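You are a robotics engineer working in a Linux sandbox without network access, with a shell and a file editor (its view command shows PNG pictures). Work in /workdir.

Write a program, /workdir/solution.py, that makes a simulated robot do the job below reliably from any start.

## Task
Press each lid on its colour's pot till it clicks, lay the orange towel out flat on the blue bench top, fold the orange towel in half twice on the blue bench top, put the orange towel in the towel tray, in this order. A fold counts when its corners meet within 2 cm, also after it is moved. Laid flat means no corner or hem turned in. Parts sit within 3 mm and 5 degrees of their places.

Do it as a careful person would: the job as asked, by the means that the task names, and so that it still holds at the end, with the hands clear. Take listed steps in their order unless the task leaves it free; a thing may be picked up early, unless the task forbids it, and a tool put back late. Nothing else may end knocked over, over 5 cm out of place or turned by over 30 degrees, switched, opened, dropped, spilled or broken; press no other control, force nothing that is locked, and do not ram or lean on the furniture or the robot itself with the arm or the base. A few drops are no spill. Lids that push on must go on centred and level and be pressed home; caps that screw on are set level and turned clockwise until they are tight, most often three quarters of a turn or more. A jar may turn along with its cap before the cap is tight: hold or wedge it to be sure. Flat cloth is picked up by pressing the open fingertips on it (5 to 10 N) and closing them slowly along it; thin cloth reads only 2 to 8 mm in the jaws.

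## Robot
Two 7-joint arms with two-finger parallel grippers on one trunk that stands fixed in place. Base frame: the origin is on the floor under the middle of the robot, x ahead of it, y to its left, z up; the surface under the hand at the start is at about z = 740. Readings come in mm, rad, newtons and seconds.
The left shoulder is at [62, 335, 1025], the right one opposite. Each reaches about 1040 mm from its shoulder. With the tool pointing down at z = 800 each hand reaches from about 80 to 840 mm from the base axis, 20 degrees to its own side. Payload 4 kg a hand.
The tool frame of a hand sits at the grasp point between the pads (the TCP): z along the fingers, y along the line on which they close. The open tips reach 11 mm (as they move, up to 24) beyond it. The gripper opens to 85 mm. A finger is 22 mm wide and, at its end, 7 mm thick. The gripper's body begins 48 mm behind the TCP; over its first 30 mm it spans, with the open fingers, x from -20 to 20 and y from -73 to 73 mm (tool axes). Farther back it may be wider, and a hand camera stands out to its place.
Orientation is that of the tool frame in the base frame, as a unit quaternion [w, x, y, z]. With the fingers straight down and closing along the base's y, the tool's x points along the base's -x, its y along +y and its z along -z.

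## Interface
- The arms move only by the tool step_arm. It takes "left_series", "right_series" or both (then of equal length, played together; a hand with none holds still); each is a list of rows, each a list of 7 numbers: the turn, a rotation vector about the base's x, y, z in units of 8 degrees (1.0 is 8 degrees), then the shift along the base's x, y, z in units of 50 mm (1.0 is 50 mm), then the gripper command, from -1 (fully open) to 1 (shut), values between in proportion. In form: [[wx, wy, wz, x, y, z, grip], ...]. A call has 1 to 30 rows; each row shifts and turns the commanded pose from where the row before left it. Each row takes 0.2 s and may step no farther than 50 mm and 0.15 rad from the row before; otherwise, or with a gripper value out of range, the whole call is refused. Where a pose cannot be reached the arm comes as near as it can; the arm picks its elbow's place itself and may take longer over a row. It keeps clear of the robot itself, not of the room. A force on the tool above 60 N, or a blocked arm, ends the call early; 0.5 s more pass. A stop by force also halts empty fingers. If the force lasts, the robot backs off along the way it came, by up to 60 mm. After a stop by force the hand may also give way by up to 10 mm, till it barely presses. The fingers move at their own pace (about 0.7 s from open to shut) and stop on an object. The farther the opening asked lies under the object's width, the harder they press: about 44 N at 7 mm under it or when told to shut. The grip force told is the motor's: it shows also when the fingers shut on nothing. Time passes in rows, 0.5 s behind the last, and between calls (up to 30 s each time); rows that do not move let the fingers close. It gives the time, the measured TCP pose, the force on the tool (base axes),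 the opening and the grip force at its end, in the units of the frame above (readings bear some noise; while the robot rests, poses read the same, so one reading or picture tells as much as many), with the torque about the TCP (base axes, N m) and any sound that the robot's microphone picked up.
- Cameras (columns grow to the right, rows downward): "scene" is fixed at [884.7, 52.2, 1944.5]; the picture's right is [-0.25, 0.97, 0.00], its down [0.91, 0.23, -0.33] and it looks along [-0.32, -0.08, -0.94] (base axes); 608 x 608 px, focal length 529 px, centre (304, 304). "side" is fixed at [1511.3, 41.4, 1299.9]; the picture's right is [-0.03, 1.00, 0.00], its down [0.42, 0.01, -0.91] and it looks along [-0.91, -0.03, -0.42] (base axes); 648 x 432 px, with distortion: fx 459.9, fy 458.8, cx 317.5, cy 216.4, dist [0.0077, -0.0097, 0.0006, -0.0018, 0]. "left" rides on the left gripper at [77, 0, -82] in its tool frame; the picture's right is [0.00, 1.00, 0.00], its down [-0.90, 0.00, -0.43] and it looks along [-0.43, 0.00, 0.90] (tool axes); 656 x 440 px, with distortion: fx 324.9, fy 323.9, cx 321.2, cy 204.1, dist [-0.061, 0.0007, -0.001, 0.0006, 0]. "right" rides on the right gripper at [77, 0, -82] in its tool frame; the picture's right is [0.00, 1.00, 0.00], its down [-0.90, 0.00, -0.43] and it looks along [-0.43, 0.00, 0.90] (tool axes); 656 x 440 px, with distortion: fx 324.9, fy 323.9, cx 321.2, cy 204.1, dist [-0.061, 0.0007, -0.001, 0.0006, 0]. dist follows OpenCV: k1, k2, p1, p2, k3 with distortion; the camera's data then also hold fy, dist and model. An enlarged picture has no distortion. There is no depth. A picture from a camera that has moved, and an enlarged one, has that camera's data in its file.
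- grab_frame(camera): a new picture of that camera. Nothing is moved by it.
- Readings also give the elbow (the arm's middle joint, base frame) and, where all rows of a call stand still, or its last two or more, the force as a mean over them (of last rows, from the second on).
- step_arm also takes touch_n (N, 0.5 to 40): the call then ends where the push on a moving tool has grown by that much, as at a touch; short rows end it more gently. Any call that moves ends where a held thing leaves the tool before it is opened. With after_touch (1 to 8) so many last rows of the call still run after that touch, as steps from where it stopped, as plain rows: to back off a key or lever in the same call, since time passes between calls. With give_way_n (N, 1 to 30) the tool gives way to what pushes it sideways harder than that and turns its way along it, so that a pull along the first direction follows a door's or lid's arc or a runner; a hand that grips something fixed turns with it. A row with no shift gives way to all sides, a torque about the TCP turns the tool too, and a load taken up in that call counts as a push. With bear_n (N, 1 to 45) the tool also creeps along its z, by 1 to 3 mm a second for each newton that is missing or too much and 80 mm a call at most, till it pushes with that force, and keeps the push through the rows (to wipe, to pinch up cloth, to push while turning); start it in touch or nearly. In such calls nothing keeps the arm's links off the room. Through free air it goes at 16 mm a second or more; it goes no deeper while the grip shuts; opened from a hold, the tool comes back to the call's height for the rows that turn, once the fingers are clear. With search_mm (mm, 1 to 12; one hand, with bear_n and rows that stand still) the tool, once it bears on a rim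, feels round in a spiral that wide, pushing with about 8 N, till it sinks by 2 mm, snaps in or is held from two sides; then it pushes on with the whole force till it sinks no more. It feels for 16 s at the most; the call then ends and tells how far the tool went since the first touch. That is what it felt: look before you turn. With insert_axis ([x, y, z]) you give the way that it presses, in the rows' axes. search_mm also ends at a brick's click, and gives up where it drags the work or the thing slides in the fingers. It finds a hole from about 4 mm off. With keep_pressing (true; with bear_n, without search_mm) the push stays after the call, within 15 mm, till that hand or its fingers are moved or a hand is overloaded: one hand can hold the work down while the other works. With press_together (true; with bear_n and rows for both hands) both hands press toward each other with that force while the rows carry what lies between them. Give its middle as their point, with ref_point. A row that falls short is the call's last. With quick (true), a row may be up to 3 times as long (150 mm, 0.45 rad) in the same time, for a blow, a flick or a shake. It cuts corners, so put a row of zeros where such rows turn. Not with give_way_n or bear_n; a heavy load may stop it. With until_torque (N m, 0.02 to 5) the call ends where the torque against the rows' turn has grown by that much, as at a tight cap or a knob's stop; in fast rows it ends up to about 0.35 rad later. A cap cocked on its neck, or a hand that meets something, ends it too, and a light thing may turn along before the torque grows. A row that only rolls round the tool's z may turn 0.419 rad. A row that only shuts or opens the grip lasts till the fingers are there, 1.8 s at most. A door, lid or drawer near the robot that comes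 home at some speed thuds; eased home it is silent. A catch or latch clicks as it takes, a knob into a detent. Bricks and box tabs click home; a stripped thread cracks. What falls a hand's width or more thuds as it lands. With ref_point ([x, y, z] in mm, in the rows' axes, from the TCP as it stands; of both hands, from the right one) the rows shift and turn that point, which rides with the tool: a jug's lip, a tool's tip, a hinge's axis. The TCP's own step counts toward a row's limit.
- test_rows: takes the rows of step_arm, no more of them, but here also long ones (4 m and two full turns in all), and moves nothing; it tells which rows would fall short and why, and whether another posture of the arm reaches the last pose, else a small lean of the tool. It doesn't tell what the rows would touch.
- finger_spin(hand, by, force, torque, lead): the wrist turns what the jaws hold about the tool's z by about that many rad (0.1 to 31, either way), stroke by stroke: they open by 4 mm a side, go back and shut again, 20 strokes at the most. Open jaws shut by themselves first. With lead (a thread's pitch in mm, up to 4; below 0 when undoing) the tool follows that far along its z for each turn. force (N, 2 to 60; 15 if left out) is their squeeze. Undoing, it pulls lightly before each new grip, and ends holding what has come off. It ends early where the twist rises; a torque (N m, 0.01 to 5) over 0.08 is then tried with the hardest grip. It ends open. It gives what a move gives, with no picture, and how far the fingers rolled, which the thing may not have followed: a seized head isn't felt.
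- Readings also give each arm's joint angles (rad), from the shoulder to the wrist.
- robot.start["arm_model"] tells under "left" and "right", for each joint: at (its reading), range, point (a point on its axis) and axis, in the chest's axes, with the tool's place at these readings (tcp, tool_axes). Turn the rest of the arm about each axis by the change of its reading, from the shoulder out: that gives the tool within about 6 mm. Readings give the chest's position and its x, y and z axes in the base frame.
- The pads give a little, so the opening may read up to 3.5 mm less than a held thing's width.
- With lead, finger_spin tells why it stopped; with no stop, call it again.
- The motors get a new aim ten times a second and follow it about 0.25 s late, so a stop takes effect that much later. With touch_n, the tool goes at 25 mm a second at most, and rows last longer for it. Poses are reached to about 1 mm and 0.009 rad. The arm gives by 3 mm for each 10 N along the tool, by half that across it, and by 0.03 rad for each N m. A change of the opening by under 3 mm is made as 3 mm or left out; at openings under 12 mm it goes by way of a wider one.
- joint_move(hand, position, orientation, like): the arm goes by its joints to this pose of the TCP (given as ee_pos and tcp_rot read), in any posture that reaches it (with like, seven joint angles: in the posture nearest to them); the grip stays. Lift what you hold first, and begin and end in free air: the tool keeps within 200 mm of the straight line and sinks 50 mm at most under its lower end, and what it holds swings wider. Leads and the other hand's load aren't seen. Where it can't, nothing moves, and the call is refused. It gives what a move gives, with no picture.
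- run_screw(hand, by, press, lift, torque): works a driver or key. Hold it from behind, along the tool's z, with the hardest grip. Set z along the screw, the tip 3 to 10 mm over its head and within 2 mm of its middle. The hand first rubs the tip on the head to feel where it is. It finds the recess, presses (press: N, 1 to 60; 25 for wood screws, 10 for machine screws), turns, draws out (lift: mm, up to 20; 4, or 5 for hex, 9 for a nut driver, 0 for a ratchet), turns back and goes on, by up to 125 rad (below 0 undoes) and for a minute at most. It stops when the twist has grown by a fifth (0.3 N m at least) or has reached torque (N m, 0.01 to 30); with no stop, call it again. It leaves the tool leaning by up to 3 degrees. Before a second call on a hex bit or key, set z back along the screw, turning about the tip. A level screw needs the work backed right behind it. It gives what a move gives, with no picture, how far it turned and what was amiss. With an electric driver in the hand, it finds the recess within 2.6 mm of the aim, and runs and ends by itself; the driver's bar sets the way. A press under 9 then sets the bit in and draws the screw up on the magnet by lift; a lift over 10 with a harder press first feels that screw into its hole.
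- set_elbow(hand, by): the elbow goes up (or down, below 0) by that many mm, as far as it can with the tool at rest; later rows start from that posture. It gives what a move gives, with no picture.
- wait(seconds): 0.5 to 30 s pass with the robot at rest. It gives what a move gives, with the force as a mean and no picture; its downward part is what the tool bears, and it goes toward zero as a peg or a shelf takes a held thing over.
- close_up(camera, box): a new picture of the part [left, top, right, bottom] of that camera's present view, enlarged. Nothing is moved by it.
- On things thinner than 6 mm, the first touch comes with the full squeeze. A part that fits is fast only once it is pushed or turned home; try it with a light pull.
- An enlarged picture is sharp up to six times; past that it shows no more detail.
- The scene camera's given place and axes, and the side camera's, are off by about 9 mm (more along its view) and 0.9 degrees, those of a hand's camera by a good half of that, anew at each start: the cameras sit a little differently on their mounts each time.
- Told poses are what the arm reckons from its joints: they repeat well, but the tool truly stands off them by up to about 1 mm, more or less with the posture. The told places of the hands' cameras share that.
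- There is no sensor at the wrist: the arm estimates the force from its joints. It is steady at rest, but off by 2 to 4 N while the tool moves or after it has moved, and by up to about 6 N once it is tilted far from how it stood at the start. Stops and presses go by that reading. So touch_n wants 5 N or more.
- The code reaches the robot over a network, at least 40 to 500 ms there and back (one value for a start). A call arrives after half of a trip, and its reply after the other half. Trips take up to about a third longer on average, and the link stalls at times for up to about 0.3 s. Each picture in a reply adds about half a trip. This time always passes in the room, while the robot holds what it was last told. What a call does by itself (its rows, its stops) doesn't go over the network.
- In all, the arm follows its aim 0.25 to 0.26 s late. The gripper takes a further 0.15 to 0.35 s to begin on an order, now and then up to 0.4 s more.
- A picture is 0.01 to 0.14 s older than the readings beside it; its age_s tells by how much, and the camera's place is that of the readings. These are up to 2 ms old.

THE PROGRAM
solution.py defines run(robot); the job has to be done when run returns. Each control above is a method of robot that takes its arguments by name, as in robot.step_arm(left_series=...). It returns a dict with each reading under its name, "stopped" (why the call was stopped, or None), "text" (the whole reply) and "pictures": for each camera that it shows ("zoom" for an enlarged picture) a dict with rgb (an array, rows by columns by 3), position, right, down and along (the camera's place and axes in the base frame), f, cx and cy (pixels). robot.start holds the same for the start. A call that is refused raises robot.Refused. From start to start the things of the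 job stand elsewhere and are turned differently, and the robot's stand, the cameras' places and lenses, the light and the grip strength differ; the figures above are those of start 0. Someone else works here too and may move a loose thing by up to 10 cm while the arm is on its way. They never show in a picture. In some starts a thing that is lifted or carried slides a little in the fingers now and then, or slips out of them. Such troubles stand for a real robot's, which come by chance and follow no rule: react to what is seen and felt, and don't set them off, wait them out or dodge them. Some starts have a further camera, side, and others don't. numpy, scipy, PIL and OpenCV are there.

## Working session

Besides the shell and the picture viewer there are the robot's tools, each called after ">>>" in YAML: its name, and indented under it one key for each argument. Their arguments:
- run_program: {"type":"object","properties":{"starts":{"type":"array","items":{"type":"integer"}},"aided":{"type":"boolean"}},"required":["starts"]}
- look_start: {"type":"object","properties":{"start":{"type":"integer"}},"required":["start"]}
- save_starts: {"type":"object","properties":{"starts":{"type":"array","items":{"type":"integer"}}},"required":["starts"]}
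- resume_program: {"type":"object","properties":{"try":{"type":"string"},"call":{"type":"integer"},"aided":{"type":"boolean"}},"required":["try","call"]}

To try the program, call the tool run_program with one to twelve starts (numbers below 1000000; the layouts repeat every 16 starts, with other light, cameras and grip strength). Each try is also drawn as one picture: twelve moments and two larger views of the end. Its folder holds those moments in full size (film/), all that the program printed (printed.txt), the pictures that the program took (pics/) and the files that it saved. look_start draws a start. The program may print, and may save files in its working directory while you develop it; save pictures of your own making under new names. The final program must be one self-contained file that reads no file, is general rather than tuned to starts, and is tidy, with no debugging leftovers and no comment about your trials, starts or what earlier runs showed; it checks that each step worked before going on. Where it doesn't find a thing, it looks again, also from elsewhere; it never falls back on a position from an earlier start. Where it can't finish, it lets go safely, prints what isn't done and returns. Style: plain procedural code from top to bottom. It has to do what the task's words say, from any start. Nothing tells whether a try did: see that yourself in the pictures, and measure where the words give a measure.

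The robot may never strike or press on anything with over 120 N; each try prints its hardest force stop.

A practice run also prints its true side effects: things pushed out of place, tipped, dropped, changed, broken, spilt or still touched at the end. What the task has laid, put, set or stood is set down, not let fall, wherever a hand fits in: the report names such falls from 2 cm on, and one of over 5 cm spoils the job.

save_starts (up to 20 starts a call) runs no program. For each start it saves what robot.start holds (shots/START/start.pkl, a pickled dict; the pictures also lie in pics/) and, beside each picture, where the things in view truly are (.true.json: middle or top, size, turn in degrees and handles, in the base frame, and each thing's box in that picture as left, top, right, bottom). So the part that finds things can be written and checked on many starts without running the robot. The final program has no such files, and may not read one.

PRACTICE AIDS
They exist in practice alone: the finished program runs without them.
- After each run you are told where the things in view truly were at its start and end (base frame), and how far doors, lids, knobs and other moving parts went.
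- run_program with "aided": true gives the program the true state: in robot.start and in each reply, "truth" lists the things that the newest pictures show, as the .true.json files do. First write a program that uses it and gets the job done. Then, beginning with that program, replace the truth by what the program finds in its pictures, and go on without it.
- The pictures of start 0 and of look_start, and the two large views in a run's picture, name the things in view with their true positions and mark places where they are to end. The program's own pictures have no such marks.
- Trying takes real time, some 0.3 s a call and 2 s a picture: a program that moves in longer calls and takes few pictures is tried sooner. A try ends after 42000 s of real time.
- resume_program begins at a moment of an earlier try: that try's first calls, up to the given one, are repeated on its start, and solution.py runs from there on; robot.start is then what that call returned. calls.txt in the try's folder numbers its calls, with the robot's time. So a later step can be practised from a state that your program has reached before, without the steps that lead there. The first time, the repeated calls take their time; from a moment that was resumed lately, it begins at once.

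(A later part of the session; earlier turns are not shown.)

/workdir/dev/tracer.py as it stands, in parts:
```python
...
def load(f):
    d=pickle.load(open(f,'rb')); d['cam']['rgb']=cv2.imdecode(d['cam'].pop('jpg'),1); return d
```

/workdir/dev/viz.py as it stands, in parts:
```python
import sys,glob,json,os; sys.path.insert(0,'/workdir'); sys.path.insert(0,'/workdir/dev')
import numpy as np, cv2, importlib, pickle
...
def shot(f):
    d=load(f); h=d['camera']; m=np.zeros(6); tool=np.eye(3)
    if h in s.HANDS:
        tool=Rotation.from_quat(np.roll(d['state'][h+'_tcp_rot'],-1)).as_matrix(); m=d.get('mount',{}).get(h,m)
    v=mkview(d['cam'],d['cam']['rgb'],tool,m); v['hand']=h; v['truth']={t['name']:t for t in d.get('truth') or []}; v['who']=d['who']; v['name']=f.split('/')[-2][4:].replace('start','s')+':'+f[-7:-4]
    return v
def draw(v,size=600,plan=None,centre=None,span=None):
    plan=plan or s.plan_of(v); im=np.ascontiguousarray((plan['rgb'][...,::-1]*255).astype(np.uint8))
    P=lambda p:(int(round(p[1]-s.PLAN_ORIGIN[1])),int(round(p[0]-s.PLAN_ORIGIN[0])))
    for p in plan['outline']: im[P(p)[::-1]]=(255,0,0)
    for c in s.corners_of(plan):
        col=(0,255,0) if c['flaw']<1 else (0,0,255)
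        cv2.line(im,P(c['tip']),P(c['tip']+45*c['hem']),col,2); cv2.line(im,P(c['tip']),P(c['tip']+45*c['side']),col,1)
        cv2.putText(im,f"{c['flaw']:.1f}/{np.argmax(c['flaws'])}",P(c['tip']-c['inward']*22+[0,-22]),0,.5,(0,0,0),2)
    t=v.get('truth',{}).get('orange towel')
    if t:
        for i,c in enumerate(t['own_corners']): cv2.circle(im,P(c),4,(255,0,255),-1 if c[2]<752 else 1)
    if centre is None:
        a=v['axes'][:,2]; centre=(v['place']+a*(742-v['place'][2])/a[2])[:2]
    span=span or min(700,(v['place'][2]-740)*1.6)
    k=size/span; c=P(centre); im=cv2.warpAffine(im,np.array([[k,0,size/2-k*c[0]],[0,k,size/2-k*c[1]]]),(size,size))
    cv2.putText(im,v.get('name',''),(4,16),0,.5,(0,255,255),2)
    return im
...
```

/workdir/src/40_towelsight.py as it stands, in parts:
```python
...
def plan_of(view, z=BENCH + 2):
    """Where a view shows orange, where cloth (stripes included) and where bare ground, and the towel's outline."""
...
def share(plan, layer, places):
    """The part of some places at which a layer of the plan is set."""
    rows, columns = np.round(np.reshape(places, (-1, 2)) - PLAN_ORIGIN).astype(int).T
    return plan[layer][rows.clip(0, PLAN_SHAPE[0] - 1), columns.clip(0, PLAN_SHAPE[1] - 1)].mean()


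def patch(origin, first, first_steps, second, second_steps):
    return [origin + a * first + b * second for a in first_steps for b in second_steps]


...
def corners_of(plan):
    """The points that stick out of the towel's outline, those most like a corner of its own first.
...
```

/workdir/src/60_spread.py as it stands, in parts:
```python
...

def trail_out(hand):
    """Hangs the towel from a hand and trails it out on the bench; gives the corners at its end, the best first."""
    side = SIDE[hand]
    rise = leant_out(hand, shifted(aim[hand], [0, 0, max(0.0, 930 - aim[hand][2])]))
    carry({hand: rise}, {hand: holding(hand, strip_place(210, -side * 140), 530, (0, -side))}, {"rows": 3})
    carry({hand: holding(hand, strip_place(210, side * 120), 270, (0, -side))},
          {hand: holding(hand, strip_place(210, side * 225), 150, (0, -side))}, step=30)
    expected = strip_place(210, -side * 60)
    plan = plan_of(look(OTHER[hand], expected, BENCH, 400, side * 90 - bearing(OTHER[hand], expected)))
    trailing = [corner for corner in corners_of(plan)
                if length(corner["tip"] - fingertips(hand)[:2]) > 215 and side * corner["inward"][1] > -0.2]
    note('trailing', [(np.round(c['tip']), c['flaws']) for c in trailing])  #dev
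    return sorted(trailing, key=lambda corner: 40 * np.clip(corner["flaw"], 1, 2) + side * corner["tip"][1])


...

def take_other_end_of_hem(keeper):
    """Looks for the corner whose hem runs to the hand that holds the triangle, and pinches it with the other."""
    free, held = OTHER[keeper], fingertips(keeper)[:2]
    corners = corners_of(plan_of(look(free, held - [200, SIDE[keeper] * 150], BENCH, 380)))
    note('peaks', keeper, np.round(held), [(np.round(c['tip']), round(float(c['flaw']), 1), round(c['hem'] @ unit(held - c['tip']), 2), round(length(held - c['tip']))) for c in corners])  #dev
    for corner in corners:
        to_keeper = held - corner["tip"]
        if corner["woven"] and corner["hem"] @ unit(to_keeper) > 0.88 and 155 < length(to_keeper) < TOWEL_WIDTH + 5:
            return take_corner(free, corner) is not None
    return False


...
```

```bash
cd /workdir && grep -h "## seated" runs/*/trace.txt | awk '{print int($3)}' | sort -n | uniq -c; python3 dev/story.py '080_start1[12]6' | cut -c1-200; python3 dev/story.py '080_start120' | cut -c1-200
```

```text
      2 5
     21 6
     56 7
      8 8
      5 9
      1 12
== 080_start116
171 t303 tray [590 422] -20 [300 223]
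174 t307 tray [590 423] -20 [300 225]
177 t309 tray [593 429] -20 [300 239]
180 t314 strip 270.0 [-270 265]
   183 overview hems 88 176 sides 165 127 diag 107 248 top 799.0 open 0.28  [1, 16, 1, 1]
183 t318 ACTION 0 []
   192 t342 pinch r c3@20 flaw 0.9 w 2.4 lean 0 tw -165
197 t359 keeper right False 2.1 [1.2, 1.5, 1.2]
   205 t382 pinch l c0@29 flaw 1.0 w 2.4 lean 0 tw 19
   taut True 330 
   214 raise_elbow<lay_as_triangle<take_hem_by_ right hand out of reach, approached as far as the arm can: row 1
   217 peaks [('0.6', '0.12', '366'), ('1.2', '-0.65', '42'), ('2.3', '-0.91', '97')]
   225 overview hems 108 240 sides 354 141 diag 116 335 top 771.0 open 0.44  [2, 2, 4, 20]
225 t432 ACTION 0 []
   233 t452 pinch l c0@29 flaw 0.9 w 3.3 lean 0 tw -19
238 t468 keeper left False 3.3 [0.5, 1.1]
   248 overview hems 40 167 sides 91 267 diag 256 113 top 782.0 open 0.29  [21, 5, 1, 18]
248 t491 ACTION 0 []
   256 t510 pinch l c1@58 flaw 0.5 w 5.7 lean 0 tw -10
261 t528 keeper left False 3.6 []
   271 overview hems 71 58 sides 81 129 diag 90 83 top 801.0 open 0.15  [5, 19, 1, 10]
      shape [485 167] -59 [146.2 130.7] [8 31.5] [4.5 30.2 10.6 21.2] 5.7
271 t551 ACTION 0 []
   279 t570 pinch l c3@10 flaw 1.0 w 2.1 lean 0 tw -178
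285 t589 keeper left True 2.1 [0.7, 0.9]
   293 t611 pinch r c2@50 flaw 1.0 w 3.6 lean 0 tw 142
   taut True 339 
   302 raise_elbow<lay_as_triangle<take_hem_by_ left hand out of reach, approached as far as the arm can: row 1
   305 peaks [('0.5', '0.1', '304'), ('1.2', '-0.91', '32'), ('1.3', '0.96', '171')]
   312 overview hems 112 190 sides 241 300 diag 325 157 top 777.0 open 0.37  [11, 17, 14, 10]
312 t655 ACTION 0 []
   320 t673 pinch l c3@22 flaw 0.6 w 2.4 lean 0 tw 178
325 t690 keeper left True 2.4 [0.9, 1.1]
   334 t715 pinch r c1@54 flaw 1.1 w 4.8 lean 0 tw -139
   taut True 350 
   343 raise_elbow<lay_as_triangle<take_hem_by_ left hand out of reach, approached as far as the arm can: row 1
   346 peaks [('0.5', '1.0', '228'), ('0.7', '0.03', '329'), ('1.2', '-0.89', '33')]
   354 t763 pinch r c2@20 flaw 0.5 w 2.4 lean 0 tw 175
   taut False 257 
   367 overview hems 288 285 sides 357 359 diag 457 460 top 751.0 open 0.78  [1, 1, -93, -92]
      shape [438 -2] 0 [329.9 283.9] [2.4 0.4] [2.4 3.1 0.6 2.2] 1.3
367 t797 ACTION draw
   377 overview hems 281 291 sides 383 436 diag 478 519 top 757.0 open 0.98  [1, 1, 2, 9]
      shape [520 -3] 1 [424.8 286.9] [15.6 12.7] [11.1 4 5 5.3] 2.4
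377 t824 ACTION smooth
377 t824 strokes -1 []
377 t824 strokes 1 ['left']
   382 smoothed hems 283 291 sides 397 436 diag 492 519 top 756.0 open 0.98  [1, 1, 2, 9]
   385 overview hems 283 291 sides 397 436 diag 492 519 top 756.0 open 0.98  [1, 1, 2, 9]
      shape [520 -3] 1 [425.6 286.6] [13.4 14.5] [4.9 5 4.7 5] 2.2
== 080_start126
153 t224 tray [571 273] -13 [301 228]
156 t229 strip 270.0 [-371 123]
   164 overview hems 122 195 sides 207 81 diag 93 275 top 797.0 open 0.29  [1, 1, 1, 1]
164 t250 ACTION 0 []
   174 t279 pinch r c1@21 flaw 0.5 w 2.3 lean 0 tw -7
179 t296 keeper right True 2.3 [0.7, 2.4]
   188 t318 pinch l c3@70 flaw 0.5 w 2.0 lean 0 tw 134
   taut True 348 
   197 raise_elbow<lay_as_triangle<take_hem_by_ right hand out of reach, approached as far as the arm can: row 1
   200 peaks [('1.5', '-0.9', '26'), ('1.5', '0.89', '351'), ('1.6', '0.21', '358')]
   207 overview hems 240 159 sides 201 278 diag 47 376 top 777.0 open 0.45  [9, 1, 6, 1]
207 t357 ACTION 0 []
   216 t379 pinch r c3@63 flaw 0.8 w 3.2 lean 0 tw 9
222 t399 keeper right False 3.2 [1.5, 2.1, 2.9]
   230 t417 pinch l c1@20 flaw 1.8 w 2.0 lean 0 tw 90
   taut True 359 
   239 raise_elbow<lay_as_triangle<take_hem_by_ right hand out of reach, approached as far as the arm can: row 1
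   242 peaks [('0.5', '0.97', '211'), ('1.4', '0.54', '334'), ('2.0', '-0.41', '307')]
   251 t463 pinch l c2@22 flaw 0.4 w 2.3 lean 0 tw 179
   taut False 257 
   267 overview hems 204 273 sides 249 313 diag 312 383 top 781.0 open 0.34  [1, 11, -249, -227]
      shape [354 -152] 82 [214.1 178.3] [44.7 44.5] [3.8 2.5 7.5 23.2] 5.4
267 t502 ACTION 0 []
   275 t518 pinch r c1@22 flaw 1.0 w 2.3 lean 0 tw 5
281 t537 keeper right False 2.3 [0.6, 0.8, 1.1]
   291 overview hems 114 141 sides 176 163 diag 73 285 top 789.0 open 0.28  [2, 36, 1, 1]
291 t556 ACTION 0 []
   300 t581 pinch r c1@31 flaw 0.9 w 2.9 lean 0 tw -10
305 t596 keeper right False 2.9 []
   315 overview hems 47 34 sides 43 70 diag 36 61 top 799.0 open 0.17  [28, 46, 20, 1]
315 t615 ACTION 0 []
   323 t632 pinch r c2@8 flaw 0.9 w 3.6 lean 0 tw -166
328 t648 keeper right False 3.6 []
   338 overview hems 99 86 sides 117 106 diag 42 162 top 802.0 open 0.15  [38, 1, 45, 1]
      shape [476 -282] 60 [164.6 136.7] [10.9 27.6] [2 24.9 6.5 31.7] 6.7
338 t664 ACTION 0 []
   348 t692 pinch l c3@30 flaw 0.5 w 1.6 lean 8 tw -170
353 t707 keeper left True 1.6 [1.2, 1.8]
   361 t727 pinch r c1@36 flaw 1.1 w 2.0 lean 0 tw -56
   taut True 346 
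   370 raise_elbow<lay_as_triangle<take_hem_by_ left hand out of reach, approached as far as the arm can: row 1
   373 peaks [('1.5', '-0.5', '253'), ('1.7', '0.31', '358'), ('2.1', '0.11', '56')]
   381 overview hems 235 273 sides 290 223 diag 25 409 top 771.0 open 0.52  [3, 1, 5, 4]
== 080_start120
152 t213 tray [526 257] 24 [300 239]
155 t218 strip 220.0 [-369 86]
   163 overview hems 86 191 sides 176 128 diag 105 259 top 800.0 open 0.26  [1, 15, 1, 1]
163 t239 ACTION 0 []
   172 t264 pinch r c3@24 flaw 0.5 w 2.4 lean 0 tw -178
177 t280 keeper right True 2.4 [0.3, 1.1, 3.1]
   185 t294 pinch l c1@46 flaw 0.4 w 1.9 lean 0 tw 133
   taut False 392 
   194 raise_elbow<lay_as_triangle<take_hem_by_ right hand out of reach, approached as far as the arm can: row 1
   197 peaks [('0.4', '-0.1', '322'), ('0.5', '0.7', '418'), ('0.7', '0.99', '195')]
   205 t340 pinch l c2@4 flaw 0.5 w 3.5 lean 0 tw 174
   taut True 215 
   218 overview hems 289 272 sides 393 370 diag 462 485 top 752.0 open 0.89  [12, 2, -44, -48]
      shape [406 -123] 1 [381 288] [11.2 6.1] [0.5 3 1.2 5.6] 1.7
218 t369 ACTION draw
   228 overview hems 282 294 sides 436 431 diag 520 521 top 754.0 open 0.99  [12, 1, 1, 2]
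      shape [522 -135] -1 [432 290.7] [12.1 4.7] [3.4 5.3 3.5 4.2] 2.8
228 t395 ACTION smooth
228 t395 strokes -1 []
228 t395 strokes 1 []
   231 overview hems 282 294 sides 436 431 diag 520 521 top 754.0 open 0.99  [12, 1, 1, 2]
      shape [522 -135] -1 [432.1 290.8] [12.1 4.8] [3.4 5.1 3.6 4.2] 2.8
231 t397 ACTION 0 [[(([304, -275]), 0.4), (([313, 14]), 0.4)], [(([313, 14]), 0.4), (([304, -275]), 0.4)]]
   237 t415 pinch l c2@25 flaw  w 2.4 lean 4 tw 174
   237 t415 pinch r c3@19 flaw  w 2.4 lean 4 tw -179
   taut False 258 
   250 overview hems 288 292 sides 394 385 diag 483 488 top 751.0 open 0.9  [11, 2, -53, -50]
      shape [406 -141] 1 [378.8 291] [8 3] [2.5 1.2 1.4 3.5] 1.6
250 t442 ACTION draw
   260 overview hems 285 295 sides 435 435 diag 523 523 top 753.0 open 1.0  [11, 1, 1, 2]
      shape [523 -140] 0 [432.7 292.3] [6 0.9] [3.8 3.5 1.9 3.7] 2.6
260 t467 ACTION smooth
260 t467 strokes -1 []
260 t467 strokes 1 []
   263 overview hems 285 295 sides 435 435 diag 523 523 top 753.0 open 1.0  [11, 1, 1, 2]
      shape [523 -140] 0 [432.6 292.2] [7 1.6] [3.8 3.4 2.5 3.4] 2.8
263 t468 ACTION 1 [[(([309, 9]), 0.4), (([306, -284]), 0.6)], [(([306, -284]), 0.6), (([309, 9]), 0.4)]]
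   269 t491 pinch l c2@23 flaw  w 2.4 lean 2 tw 179
   269 t491 pinch r c3@20 flaw  w 2.4 lean 2 tw -180
   taut False 258 
   282 overview hems 289 291 sides 394 388 diag 485 489 top 751.0 open 0.91  [11, 2, -49, -48]
      shape [407 -142] 0 [381.8 291.4] [4.1 3.4] [2.1 2.4 0.2 3.5] 1.6
282 t519 ACTION draw
   292 overview hems 284 295 sides 436 435 diag 523 523 top 752.0 open 1.0  [11, 2, 1, 3]
      shape [522 -140] 0 [433.5 291.8] [7 0.9] [3.3 3.8 2.5 3.4] 2.6
292 t544 ACTION smooth
292 t544 strokes -1 []
292 t544 strokes 1 []
   295 overview hems 284 295 sides 436 435 diag 523 523 top 752.0 open 1.0  [11, 2, 1, 3]
      shape [522 -140] 0 [433.5 291.8] [7.1 1] [3.4 3.8 3.2 3.4] 2.6
295 t546 ACTION 2 [[(([310, 9]), 0.4), (([306, -284]), 0.5)], [(([306, -284]), 0.5), (([310, 9]), 0.4)]]
   301 t572 pinch l c2@23 flaw  w 2.4 lean 2 tw 177
   301 t572 pinch r c3@21 flaw  w 2.4 lean 2 tw -179
   taut False 258 
   314 overview hems 289 292 sides 394 388 diag 486 488 top 751.0 open 0.91  [11, 2, -49, -49]
      shape [407 -142] 0 [381.6 291.6] [3.3 3.4] [2.9 2.1 0.3 3.4] 1.6
314 t600 ACTION draw
   324 overview hems 284 296 sides 435 435 diag 523 523 top 752.0 open 1.0  [11, 2, 1, 2]
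      shape [523 -140] -1 [433.7 291.4] [8.5 2.8] [3.6 3.8 3.4 3.2] 2.6
324 t625 ACTION smooth
324 t625 strokes -1 []
324 t625 strokes 1 []
   327 overview hems 284 296 sides 435 435 diag 523 523 top 752.0 open 1.0  [11, 2, 1, 2]
      shape [524 -140] -1 [433.8 291.4] [8.4 1.8] [3.9 3.5 2.6 3.5] 2.5
327 t627 ACTION 3 [[(([311, 10]), 0.4), (([306, -283]), 0.5)], [(([306, -283]), 0.5), (([311, 10]), 0.4)]]
   336 t651 pinch l c0@35 flaw 0.3 w 2.4 lean 34 tw -37
342 t673 keeper left True 2.4 [0.5, 0.2]
   350 t691 pinch r c2@69 flaw 0.5 w 3.5 lean 0 tw -136
   taut True 302 
   361 raise_elbow<lay_as_triangle<take_hem_by_ left hand out of reach, approached as far as the arm can: row 1
   364 peaks [('0.3', '1.0', '236'), ('1.5', '-0.88', '33'), ('1.7', '0.57', '391')]
   372 t741 pinch r c1@21 flaw 0.3 w 2.4 lean 0 tw 178
   taut False 257 
   386 overview hems 263 293 sides 374 389 diag 479 463 top 757.0 open 0.82  [-73, -60, 1, 1]
      shape [397 -147] 4 [358.8 280.6] [33.3 25.7] [1.9 3.2 4.3 7.2] 1.2
386 t779 ACTION draw
   396 overview hems 288 292 sides 429 435 diag 525 516 top 749.0 open 0.98  [1, 3, 1, 1]
      shape [524 -135] -1 [429.1 289.3] [7.7 1.4] [0.7 1.4 2.9 3.7] 1.3
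396 t806 STAGE flat
   406 t829 pinch l c3@198 flaw  w 2.4 lean 4 tw 180
   406 t829 pinch r c2@201 flaw  w 2.4 lean 4 tw -180
   415 overview hems 292 296 sides 5 10 diag 300 288 top 752.0 open 0.51  [4, 8, 8, 1]
415 t851 STAGE fold1
      shape [467 -79] 89 [294 215.7] [5.5 1.8] [2.1 4.9 1.3 0.7] 1.3
   425 t867 pinch r c2@5 flaw  w 2.4 lean 9 tw 180
   425 t867 pinch l c2@186 flaw  w 2.4 lean 11 tw 82
   432 overview hems 280 282 sides 6 9 diag 287 276 top 763.0 open 0.5  [4, 21, 23, 1]
      shape [453 -104] -83 [291.2 213.9] [2.7 3.4] [2.4 2.4 1.3 2.8] 1.5
   438 t890 pinch r c2@10 flaw  w 3.2 lean 10 tw 180
   438 t890 pinch l c2@186 flaw  w 1.9 lean 11 tw 82
   445 overview hems 276 281 sides 5 16 diag 286 271 top 755.0 open 0.5  [3, 15, 2, 1]
      shape [454 -109] -85 [290.7 211.5] [3.4 13.4] [5.9 3.6 1.6 9] 2.2
   451 t913 pinch r c1@14 flaw  w 3.2 lean 10 tw 180
   451 t913 pinch l c1@182 flaw  w 2.4 lean 11 tw 82
   458 overview hems 276 277 sides 5 16 diag 282 271 top 758.0 open 0.49  [3, 17, 2, 1]
      shape [452 -109] -86 [288.6 211.5] [20.8 12.8] [10 2.8 2.5 1.6] 3.8
   464 t935 pinch r c1@7 flaw  w 3.2 lean 11 tw -180
   464 t935 pinch l c1@175 flaw  w 2.4 lean 12 tw 82
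   471 overview hems 277 274 sides 5 22 diag 279 272 top 765.0 open 0.48  [3, 23, 1, 1]
471 t946 LOST ['see_to_towel', 'fold_again']
   477 overview hems 277 274 sides 5 22 diag 279 272 top 765.0 open 0.48  [3, 23, 1, 1]
      shape [453 -113] -88 [287.8 211.5] [21.4 15.6] [6.9 3.6 2.6 5.9] 2.6
```

```bash
cd /workdir && python3 dev/story.py '080_start12[25]' | cut -c1-180; python3 dev/story.py '080_start11[34]' | cut -c1-180
```

```text
== 080_start122
153 t245 tray [671 256] 0 [300 239]
156 t249 strip 370.0 [-321 135]
   159 overview hems 86 184 sides 160 127 diag 91 245 top 795.0 open 0.28  [1, 18, 1, 1]
159 t252 ACTION 0 [[(([475, 33]), 0.6), (([689, -42]), 0.9)], [(([689, -42]), 0.9), (([475, 33]), 0.6)]]
   166 t279 pinch l c3@24 flaw  w 2.3 lean 24 tw -173
   166 t279 pinch r c2@29 flaw  w 2.3 lean 2 tw -172
   taut True 193 
   179 overview hems 121 262 sides 380 365 diag 422 397 top 773.0 open 0.54  [1, 30, -101, -79]
179 t311 ACTION 1 []
   189 t341 pinch r c0@25 flaw 0.3 w 2.3 lean 0 tw -5
195 t359 keeper right True 2.3 [0.9, 1.1]
   203 t385 pinch l c2@13 flaw 0.7 w 4.9 lean 0 tw 136
   taut False 388 
   212 raise_elbow<lay_as_triangle<take_hem_by_ right hand out of reach, approached as far as the arm can: row 1
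   215 peaks [('0.4', '1.0', '227'), ('1.6', '-0.43', '376'), ('1.6', '0.36', '398')]
   224 t434 pinch l c1@22 flaw 0.4 w 2.3 lean 6 tw -179
   taut False 258 
   237 overview hems 279 247 sides 332 344 diag 446 409 top 765.0 open 0.77  [-90, -104, 25, 20]
      shape [538 -88] 4 [322.5 283.3] [7 6.4] [17.5 0.5 1.2 20.3] 1.4
237 t467 ACTION draw
   247 overview hems 293 246 sides 411 416 diag 504 482 top 763.0 open 0.98  [1, 3, 23, 20]
      shape [604 -100] 2 [430 286.7] [1.9 12.8] [10.2 1.4 7.1 19.9] 1.3
247 t492 ACTION draw
   257 overview hems 293 245 sides 408 415 diag 502 480 top 764.0 open 0.98  [1, 2, 24, 20]
      shape [608 -99] 2 [427.5 287.2] [2.5 11.5] [11 1.8 7.4 19.8] 1.3
257 t518 ACTION smooth
257 t518 strokes -1 ['right']
   263 smoothed hems 292 245 sides 409 415 diag 502 480 top 764.0 open 0.98  [1, 2, 24, 20]
263 t534 strokes 1 ['left', 'right']
   269 withdraw<smooth_out<smooth_corners stopped in row 3 (left hand): the held thing left the tool; the commanded pose is now the measured one
   269 smoothed hems 292 271 sides 424 425 diag 517 502 top 764.0 open 0.99  [1, 3, 20, 24]
   273 overview hems 292 271 sides 424 425 diag 517 502 top 764.0 open 0.99  [1, 3, 20, 24]
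      shape [609 -99] 2 [428.6 286.7] [0.7 11.3] [1.8 1.6 6.9 1.9] 1.3
273 t559 STAGE flat
   284 t591 pinch l c2@194 flaw  w 2.3 lean 4 tw 180
   284 t591 pinch r c3@188 flaw  w 2.3 lean 4 tw -180
   293 overview hems 295 294 sides 9 9 diag 303 286 top 751.0 open 0.51  [1, 4, 1, 1]
293 t614 STAGE fold1
      shape [509 -34] -89 [295 215.9] [12.3 0.6] [0.5 1.1 4.3 6] 1.8
   303 t631 pinch r c0@10 flaw  w 2.3 lean 9 tw -180
   303 t631 pinch l c0@191 flaw  w 2.0 lean 11 tw 82
   310 overview hems 281 297 sides 9 9 diag 290 288 top 756.0 open 0.5  [6, 3, 1, 1]
      shape [499 -55] -86 [290.6 215.1] [3 7.1] [6.5 1.4 5.1 5.1] 2.6
   316 t656 pinch r c3@12 flaw  w 4.3 lean 10 tw 180
   316 t656 pinch l c3@188 flaw  w 1.6 lean 13 tw 82
   336 overview hems 13 51 sides 20 29 diag 32 30 top 763.0 open 0.28  [8, 1, 15, 4]
336 t688 STAGE fold2
339 t692 tray [670 254] 0 [299 239]
      shape [464 -94] 25 [212.9 152.7] [11.5 16.7] [0.2 1.4 5.4 0.4] 2.0
   346 t706 pinch l c3@191 flaw  w 8.8 lean 6 tw 90
   354 overview hems 22 50 sides 14 27 diag 37 32 top 771.0 open 0.27  [16, 7, 21, 8]
      shape [683 259] 11 [212.7 156.2] [3.2 17.6] [1.1 0.3 13.5 1.6] 2.2
354 t722 STAGE tray
== 080_start125
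192 t300 tray [573 151] 4 [300 240]
195 t304 strip 371.0 [-422 21]
   203 overview hems 92 205 sides 159 99 diag 100 246 top 799.0 open 0.27  [1, 27, 1, 1]
203 t324 ACTION 0 []
   212 t347 pinch l c2@36 flaw 1.4 w 2.9 lean 18 tw -19
217 t363 keeper left False 2.3 [1.2, 1.8, 1.0]
   225 t382 pinch r c0@28 flaw 1.1 w 2.3 lean 0 tw 158
   taut False 390 
   234 raise_elbow<lay_as_triangle<take_hem_by_ left hand out of reach, approached as far as the arm can: row 1
   237 peaks [('0.5', '-0.02', '358'), ('0.5', '1.0', '204'), ('0.9', '0.65', '441')]
   246 t429 pinch r c3@24 flaw 0.4 w 2.3 lean 0 tw -178
   taut True 227 
   259 overview hems 292 281 sides 357 343 diag 448 456 top 752.0 open 0.79  [1, 2, -106, -92]
      shape [536 -188] 3 [329.4 286.6] [19.6 10.1] [2.1 1.9 2.8 5.6] 1.3
259 t463 ACTION draw
   269 overview hems 283 294 sides 434 436 diag 524 520 top 749.0 open 0.99  [1, 2, 1, 3]
      shape [605 -196] -1 [430.7 289.7] [5.8 6] [3.3 2.7 2.9 5.4] 1.2
269 t488 STAGE flat
   280 t516 pinch l c2@199 flaw  w 2.3 lean 4 tw 180
   280 t516 pinch r c3@195 flaw  w 2.3 lean 4 tw 180
   289 overview hems 296 295 sides 7 6 diag 301 290 top 751.0 open 0.51  [4, 1, 3, 7]
289 t539 STAGE fold1
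      shape [508 -145] 89 [294.8 208.3] [2.3 1] [1.4 2.3 1 0.5] 1.4
   300 t563 pinch r c3@14 flaw  w 7.2 lean 8 tw -180
   300 t563 pinch l c3@186 flaw  w 2.0 lean 28 tw 82
   320 overview hems 22 16 sides 9 20 diag 7 22 top 774.0 open 0.27  [4, 4, 1, 10]
320 t595 STAGE fold2
324 t605 tray [572 151] 4 [301 240]
      shape [499 -182] 17 [213 152.9] [13.7 9.7] [0.8 0.7 12 3.6] 2.1
   331 t618 pinch l c3@196 flaw  w 9.2 lean 6 tw 90
   339 overview hems 31 22 sides 10 19 diag 18 29 top 779.0 open 0.26  [12, 9, 5, 16]
      shape [589 160] 12 [208 154.6] [10 19.7] [2.5 0.8 16 2.4] 2.4
339 t632 LOST ['see_to_towel', 'put_in_tray']
   352 overview hems 31 22 sides 10 19 diag 18 29 top 779.0 open 0.26  [12, 9, 5, 16]
      shape [589 159] 13 [206.4 152.7] [18.7 19.5] [0.7 0.9 16.1 2.8] 1.8
352 t658 ACTION 0 []
   361 ease_up<pinch<take_corner stopped in row 6 (right hand): the held thing left the tool; the commanded pose is now the measured one
   361 t681 pinch r c3@195 flaw 0.5 w 0.0 lean 26 tw -155
   373 t711 pinch r c3@184 flaw 1.0 w 2.9 lean 26 tw -154
379 t729 keeper right True 2.3 []
   389 overview hems 6 57 sides 67 39 diag 41 71 top 805.0 open 0.14  [2, 1, 1, 1]
389 t745 ACTION 0 []
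   397 t764 pinch r c1@34 flaw 1.3 w 3.6 lean 0 tw 166
403 t784 keeper right False 3.2 []
   413 overview hems 169 110 sides 39 31 diag 147 131 top 809.0 open 0.14  [50, 11, 1, 48]
== 080_start113
169 t262 tray [538 429] -19 [301 241]
172 t266 strip 322.0 [-220 266]
   175 overview hems 88 218 sides 196 133 diag 142 270 top 797.0 open 0.26  [1, 22, 1, 1]
175 t269 ACTION 0 []
   184 t292 pinch r c3@24 flaw 0.4 w 2.4 lean 0 tw 179
189 t308 keeper right True 2.4 [2.0, 1.4]
   198 t330 pinch l c1@57 flaw 1.2 w 3.3 lean 0 tw 139
   taut True 370 
   207 raise_elbow<lay_as_triangle<take_hem_by_ right hand out of reach, approached as far as the arm can: row 1
   210 peaks [('0.4', '-0.03', '333'), ('0.5', '0.99', '230'), ('1.5', '-0.89', '41')]
   218 t374 pinch l c2@23 flaw 0.5 w 2.4 lean 0 tw 179
   taut False 256 
   231 overview hems 288 291 sides 356 347 diag 449 462 top 754.0 open 0.79  [14, 1, -91, -93]
      shape [493 19] 1 [334.2 286.2] [3.5 3.3] [4.6 1 1.2 1.1] 1.3
231 t405 ACTION draw
   241 overview hems 284 297 sides 433 437 diag 519 527 top 754.0 open 1.0  [14, 1, 1, 2]
      shape [557 21] 0 [432.6 289.1] [4.6 9] [3 2.6 4 1.5] 1.2
241 t429 STAGE flat
   251 t452 pinch l c2@197 flaw  w 2.4 lean 4 tw -180
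   251 t452 pinch r c3@197 flaw  w 2.4 lean 4 tw -180
   260 overview hems 293 298 sides 4 4 diag 295 296 top 753.0 open 0.51  [1, 1, 2, 2]
260 t474 STAGE fold1
      shape [468 25] 90 [293.9 209.4] [4.5 0.4] [2.9 3.5 0.9 0.6] 1.2
   271 t494 pinch r c3@11 flaw  w 2.4 lean 11 tw -180
   271 t494 pinch l c3@184 flaw  w 2.4 lean 4 tw 82
   278 overview hems 297 282 sides 17 3 diag 298 281 top 755.0 open 0.5  [1, 1, 2, 2]
      shape [454 5] -84 [291.4 209.5] [1.9 0.9] [2.7 1.1 2.1 7.4] 1.2
   284 t520 pinch r c3@8 flaw  w 2.4 lean 11 tw -180
   284 t520 pinch l c0@180 flaw  w 2.4 lean 4 tw 82
   291 overview hems 295 277 sides 19 3 diag 296 276 top 757.0 open 0.51  [1, 0, 1, 3]
      shape [441 -16] -77 [290.5 210] [2.1 2.4] [2.5 1.3 2.3 7.5] 1.5
   297 t546 pinch r c3@9 flaw  w 2.4 lean 12 tw -180
   297 t546 pinch l c0@181 flaw  w 2.4 lean 4 tw 82
   304 overview hems 295 280 sides 16 3 diag 295 280 top 756.0 open 0.51  [1, -18, -19, 2]
      shape [433 -33] -71 [291.2 209.8] [4.6 0.2] [2.2 1 19.9 7.2] 1.4
   310 t572 pinch r c3@21 flaw  w 0.0 lean 12 tw -180
   310 t572 pinch l c3@182 flaw  w 2.1 lean 4 tw 82
   317 overview hems 295 285 sides 10 2 diag 295 285 top 758.0 open 0.5  [1, -12, -12, 3]
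317 t584 LOST ['see_to_towel', 'fold_again']
   326 overview hems 295 285 sides 10 2 diag 295 285 top 758.0 open 0.5  [1, -12, -12, 3]
      shape [434 -38] -73 [289.7 208.2] [1.3 12.1] [6.5 1.3 12.7 2.2] 1.8
326 t600 ACTION 0 [[(([492, 132]), 0.2), (([571, -144]), 0.5)], [(([571, -144]), 0.5), (([492, 132]), 0.2)], [(([384, -
   335 ease_up<pinch<take_corner stopped in row 6 (right hand): the held thing left the tool; the commanded pose is now the measured one
   335 t624 pinch r c1@171 flaw 0.2 w 0.0 lean 0 tw -2
   346 t645 pinch r c1@166 flaw 0.1 w 4.8 lean 1 tw 0
352 t664 keeper right False 3.9 []
   363 overview hems 187 198 sides 13 55 diag 203 185 top 802.0 open 0.19  [1, 1, 10, 1]
363 t688 ACTION 0 []
   372 t712 pinch r c0@27 flaw 1.3 w 3.6 lean 0 tw -156
377 t727 keeper right False 3.6 []
   389 overview hems 107 58 sides 27 138 diag 39 84 top 818.0 open 0.16  [8, 1, 3, 16]
      shape [542 -140] -65 [157.4 129.8] [58.8 25.8] [17.3 7.2 22.1 10.4] 6.3
== 080_start114
155 t211 tray [603 428] 11 [301 227]
158 t214 strip 322.0 [-219 281]
   164 overview hems 123 225 sides 200 90 diag 96 302 top 798.0 open 0.3  [1, 14, 4, 1]
164 t218 ACTION 0 [[(([512, 205]), 0.6), (([708, 71]), 2.0)]]
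   170 t240 pinch l c3@21 flaw  w 2.6 lean 18 tw 180
   170 t240 pinch r c2@34 flaw  w 2.6 lean 18 tw -170
   taut True 218 
   183 overview hems 293 287 sides 344 336 diag 441 452 top 747.0 open 0.71  [1, 1, -135, -117]
      shape [470 7] -4 [302.4 286.8] [24.1 3.4] [2.6 1.6 15.2 2] 1.5
183 t271 ACTION draw
   193 overview hems 292 293 sides 434 431 diag 524 520 top 747.0 open 1.0  [1, 1, 7, 3]
      shape [559 29] 1 [431.6 289.5] [1.4 10.1] [2.9 3.4 3.1 0.7] 1.4
193 t297 STAGE flat
   203 t319 pinch l c3@197 flaw  w 1.9 lean 4 tw 180
   203 t319 pinch r c2@196 flaw  w 2.6 lean 4 tw 180
   212 overview hems 294 295 sides 4 8 diag 298 291 top 750.0 open 0.5  [4, 1, 8, 6]
212 t341 STAGE fold1
      shape [467 31] -90 [294.8 209] [3.4 0.3] [0.8 1.1 2 2.5] 1.2
   222 t356 pinch r c2@4 flaw  w 1.6 lean 11 tw 180
   222 t356 pinch l c2@176 flaw  w 2.6 lean 4 tw 82
   229 overview hems 298 265 sides 4 35 diag 268 295 top 760.0 open 0.5  [4, 2, 19, 6]
      shape [459 21] -87 [291.5 208.4] [2.1 6.3] [2.6 3.5 2.5 4.8] 1.6
   235 t380 pinch r c1@9 flaw  w 1.9 lean 11 tw -180
   235 t380 pinch l c1@179 flaw  w 1.9 lean 4 tw 82
   242 overview hems 288 274 sides 4 13 diag 277 285 top 760.0 open 0.5  [4, 14, 15, 6]
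      shape [454 19] -88 [289.1 208.6] [8.5 7.2] [2.7 3.8 2.4 5.5] 1.3
   248 t405 pinch r c1@6 flaw  w 2.9 lean 11 tw -180
   248 t405 pinch l c1@175 flaw  w 1.9 lean 4 tw 82
   255 overview hems 287 270 sides 4 14 diag 273 284 top 761.0 open 0.5  [4, 16, 16, 6]
      shape [454 14] -90 [288 207.9] [7.4 8.8] [2.1 3.7 2 3.4] 1.4
   261 t427 pinch r c1@8 flaw  w 2.6 lean 13 tw 180
   261 t427 pinch l c1@175 flaw  w 1.9 lean 4 tw 82
   268 overview hems 287 278 sides 4 12 diag 281 284 top 762.0 open 0.5  [4, 14, 22, 6]
268 t439 LOST ['see_to_towel', 'fold_again']
   274 overview hems 287 278 sides 4 12 diag 281 284 top 762.0 open 0.5  [4, 14, 22, 6]
      shape [450 13] 89 [287.8 207.8] [8.9 9.5] [2 2.2 2.7 4.5] 1.4
274 t451 ACTION 0 [[(([556, 157]), 0.3), (([547, -138]), 0.3)], [(([547, -138]), 0.3), (([556, 157]), 0.3)], [(([350, -
   283 ease_up<pinch<take_corner stopped in row 6 (right hand): the held thing left the tool; the commanded pose is now the measured one
   283 t476 pinch r c3@176 flaw 0.2 w 0.0 lean 0 tw 0
   295 t501 pinch r c3@170 flaw 0.3 w 4.8 lean 0 tw -2
301 t519 keeper right False 4.5 []
   312 overview hems 217 219 sides 21 12 diag 215 221 top 786.0 open 0.23  [1, 6, 17, 1]
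312 t541 ACTION 0 []
   321 t561 pinch r c2@26 flaw 0.3 w 2.6 lean 0 tw -177
326 t578 keeper right True 2.6 [1.5]
   334 t594 pinch l c0@43 flaw 1.5 w 3.8 lean 0 tw 90
   taut False 390 
   343 raise_elbow<lay_as_triangle<take_hem_by_ right hand out of reach, approached as far as the arm can: row 1
   346 peaks [('0.4', '-0.48', '325'), ('1.2', '0.84', '415'), ('1.5', '1.0', '386')]
   354 overview hems 123 248 sides 176 339 diag 423 104 top 775.0 open 0.27  [15, 4, 4, 5]
354 t635 ACTION 0 []
   363 t660 pinch r c1@23 flaw 0.4 w 2.6 lean 8 tw 179
368 t674 keeper right True 2.6 [0.3, 2.0]
   376 t690 pinch l c3@37 flaw 0.3 w 1.9 lean 0 tw 133
   taut False 390 
   385 raise_elbow<lay_as_triangle<take_hem_by_ right hand out of reach, approached as far as the arm can: row 1
   388 peaks [('0.6', '0.98', '241'), ('0.8', '0.5', '416'), ('1.2', '-0.97', '20')]
   396 t726 pinch l c0@23 flaw 0.5 w 2.6 lean 0 tw 175
   taut False 258 
   409 overview hems 287 296 sides 356 363 diag 461 465 top 746.0 open 0.8  [-92, -94, 1, 1]
      shape [495 33] 0 [323.7 287.9] [0.5 13.4] [4.2 1.9 2.9 1.9] 1.4
409 t756 ACTION draw
   419 overview hems 294 291 sides 434 435 diag 523 524 top 747.0 open 1.0  [6, 7, 1, 1]
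      shape [557 31] 0 [432.6 289.8] [0.9 4.1] [2.9 0.7 1.7 0.8] 1.3
419 t780 STAGE flat
   429 t807 pinch l c3@199 flaw  w 1.9 lean 4 tw 180
   429 t807 pinch r c2@199 flaw  w 2.6 lean 4 tw 180
   438 overview hems 294 297 sides 7 6 diag 298 293 top 752.0 open 0.5  [9, 7, 4, 2]
438 t828 STAGE fold1
      shape [468 32] -90 [294 215.4] [2.8 2.9] [0.5 3.1 1.4 1.4] 1.2
   448 t843 pinch r c2@2 flaw  w 2.9 lean 10 tw 180
   448 t843 pinch l c2@180 flaw  w 2.6 lean 4 tw 82
   455 overview hems 288 289 sides 8 9 diag 289 288 top 760.0 open 0.5  [9, 20, 16, 2]
      shape [467 30] -90 [292.6 215.8] [1.5 0.6] [1.1 3 1.8 1.6] 1.2
   461 t866 pinch r c2@4 flaw  w 2.9 lean 10 tw -180
   461 t866 pinch l c2@178 flaw  w 2.6 lean 4 tw 82
   468 overview hems 284 286 sides 7 11 diag 287 284 top 764.0 open 0.51  [9, 24, 18, 2]
      shape [464 28] -90 [291.4 216] [2.8 1.1] [0.9 3.5 0.8 2.1] 1.2
   474 t892 pinch r c2@4 flaw  w 2.9 lean 10 tw 180
   474 t892 pinch l c2@180 flaw  w 2.6 lean 4 tw 82
   481 overview hems 285 288 sides 7 8 diag 289 285 top 761.0 open 0.5  [9, 21, 16, 2]
      shape [460 24] -89 [291.5 216.1] [3.9 1.1] [0.9 2.8 1.2 1.8] 1.4
   487 t917 pinch r c2@4 flaw  w 2.9 lean 10 tw 180
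   487 t917 pinch l c2@183 flaw  w 2.6 lean 4 tw 82
   494 overview hems 285 285 sides 7 9 diag 286 284 top 764.0 open 0.5  [9, 24, 18, 2]
494 t928 LOST ['see_to_towel', 'fold_again']
   500 overview hems 285 285 sides 7 9 diag 286 284 top 764.0 open 0.5  [9, 24, 18, 2]
      shape [459 23] -89 [290.2 215] [6.5 3.5] [1 5.1 0.7 1.8] 1.4
```

```bash
cd /workdir && cat > dev/stripestat.py <<'E'
import sys; sys.path.insert(0,'/workdir/dev')
from viz import *
from multiprocessing import Pool
def one(f):
    d=load(f)
    if d['camera'] not in s.HANDS or not any(w in d['who'] for w in('take_corner','overview','trail_out','take_other_end_of_hem')): return []
    v=shot(f); t=v['truth'].get('orange towel')
    if not t: return []
    o=np.array(t['own_corners']); plan=s.plan_of(v); out=[]
    for c in s.corners_of(plan):
        if c['flaw']>1.3: continue
        prof=np.array([s.share(plan,'orange',s.patch(c['tip'],c['hem'],range(7,45,2),c['side'],[w])) for w in range(60)])
        low=np.where(prof[18:56]<=prof[18:56].min()+.1)[0]+18
        dist=np.linalg.norm(o[:,:2]-c['tip'],axis=1); i=dist.argmin()
        out.append((f,'take_corner' in d['who'],dist[i],o[i,2]-740,low.mean(),c['flaw'],*c['flaws'],*c['tip']))
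    return out
fs=sorted(sum([glob.glob(f'/workdir/runs/{r}/shot_*.pkl') for r in sys.argv[1:]],[]))
with Pool(8) as p: R=sum(p.map(one,fs,20),[])
pickle.dump(R,open('/workdir/dev/stripes.pkl','wb'))
A=np.array([r[1:] for r in R],float)
for name,m in(('true',A[:,1]<12),('false',A[:,1]>22)):
    for lim in(.8,1.3):
        k=m&(A[:,4]<lim); print(name,lim,k.sum(),np.histogram(A[k,3],range(16,60,3))[0])
print(list(range(16,60,3)))
E
nproc; time python3 dev/stripestat.py '080_*' '038_*' '056_*'
```

```text
2
true 0.8 468 [  0   2   3   2  23 177  19  20 143  52   1   7  19   0]
true 1.3 567 [  1   5  14   3  42 197  25  26 157  57   4   7  24   5]
false 0.8 233 [  0   8   1   0  10  10  18   3  15  18  11  26 108   5]
false 1.3 528 [  3  32  23  10  35  34  47  31  45  34  22  46 156  10]
[16, 19, 22, 25, 28, 31, 34, 37, 40, 43, 46, 49, 52, 55, 58]
real	0m30.120s
user	0m55.142s
sys	0m3.714s
```

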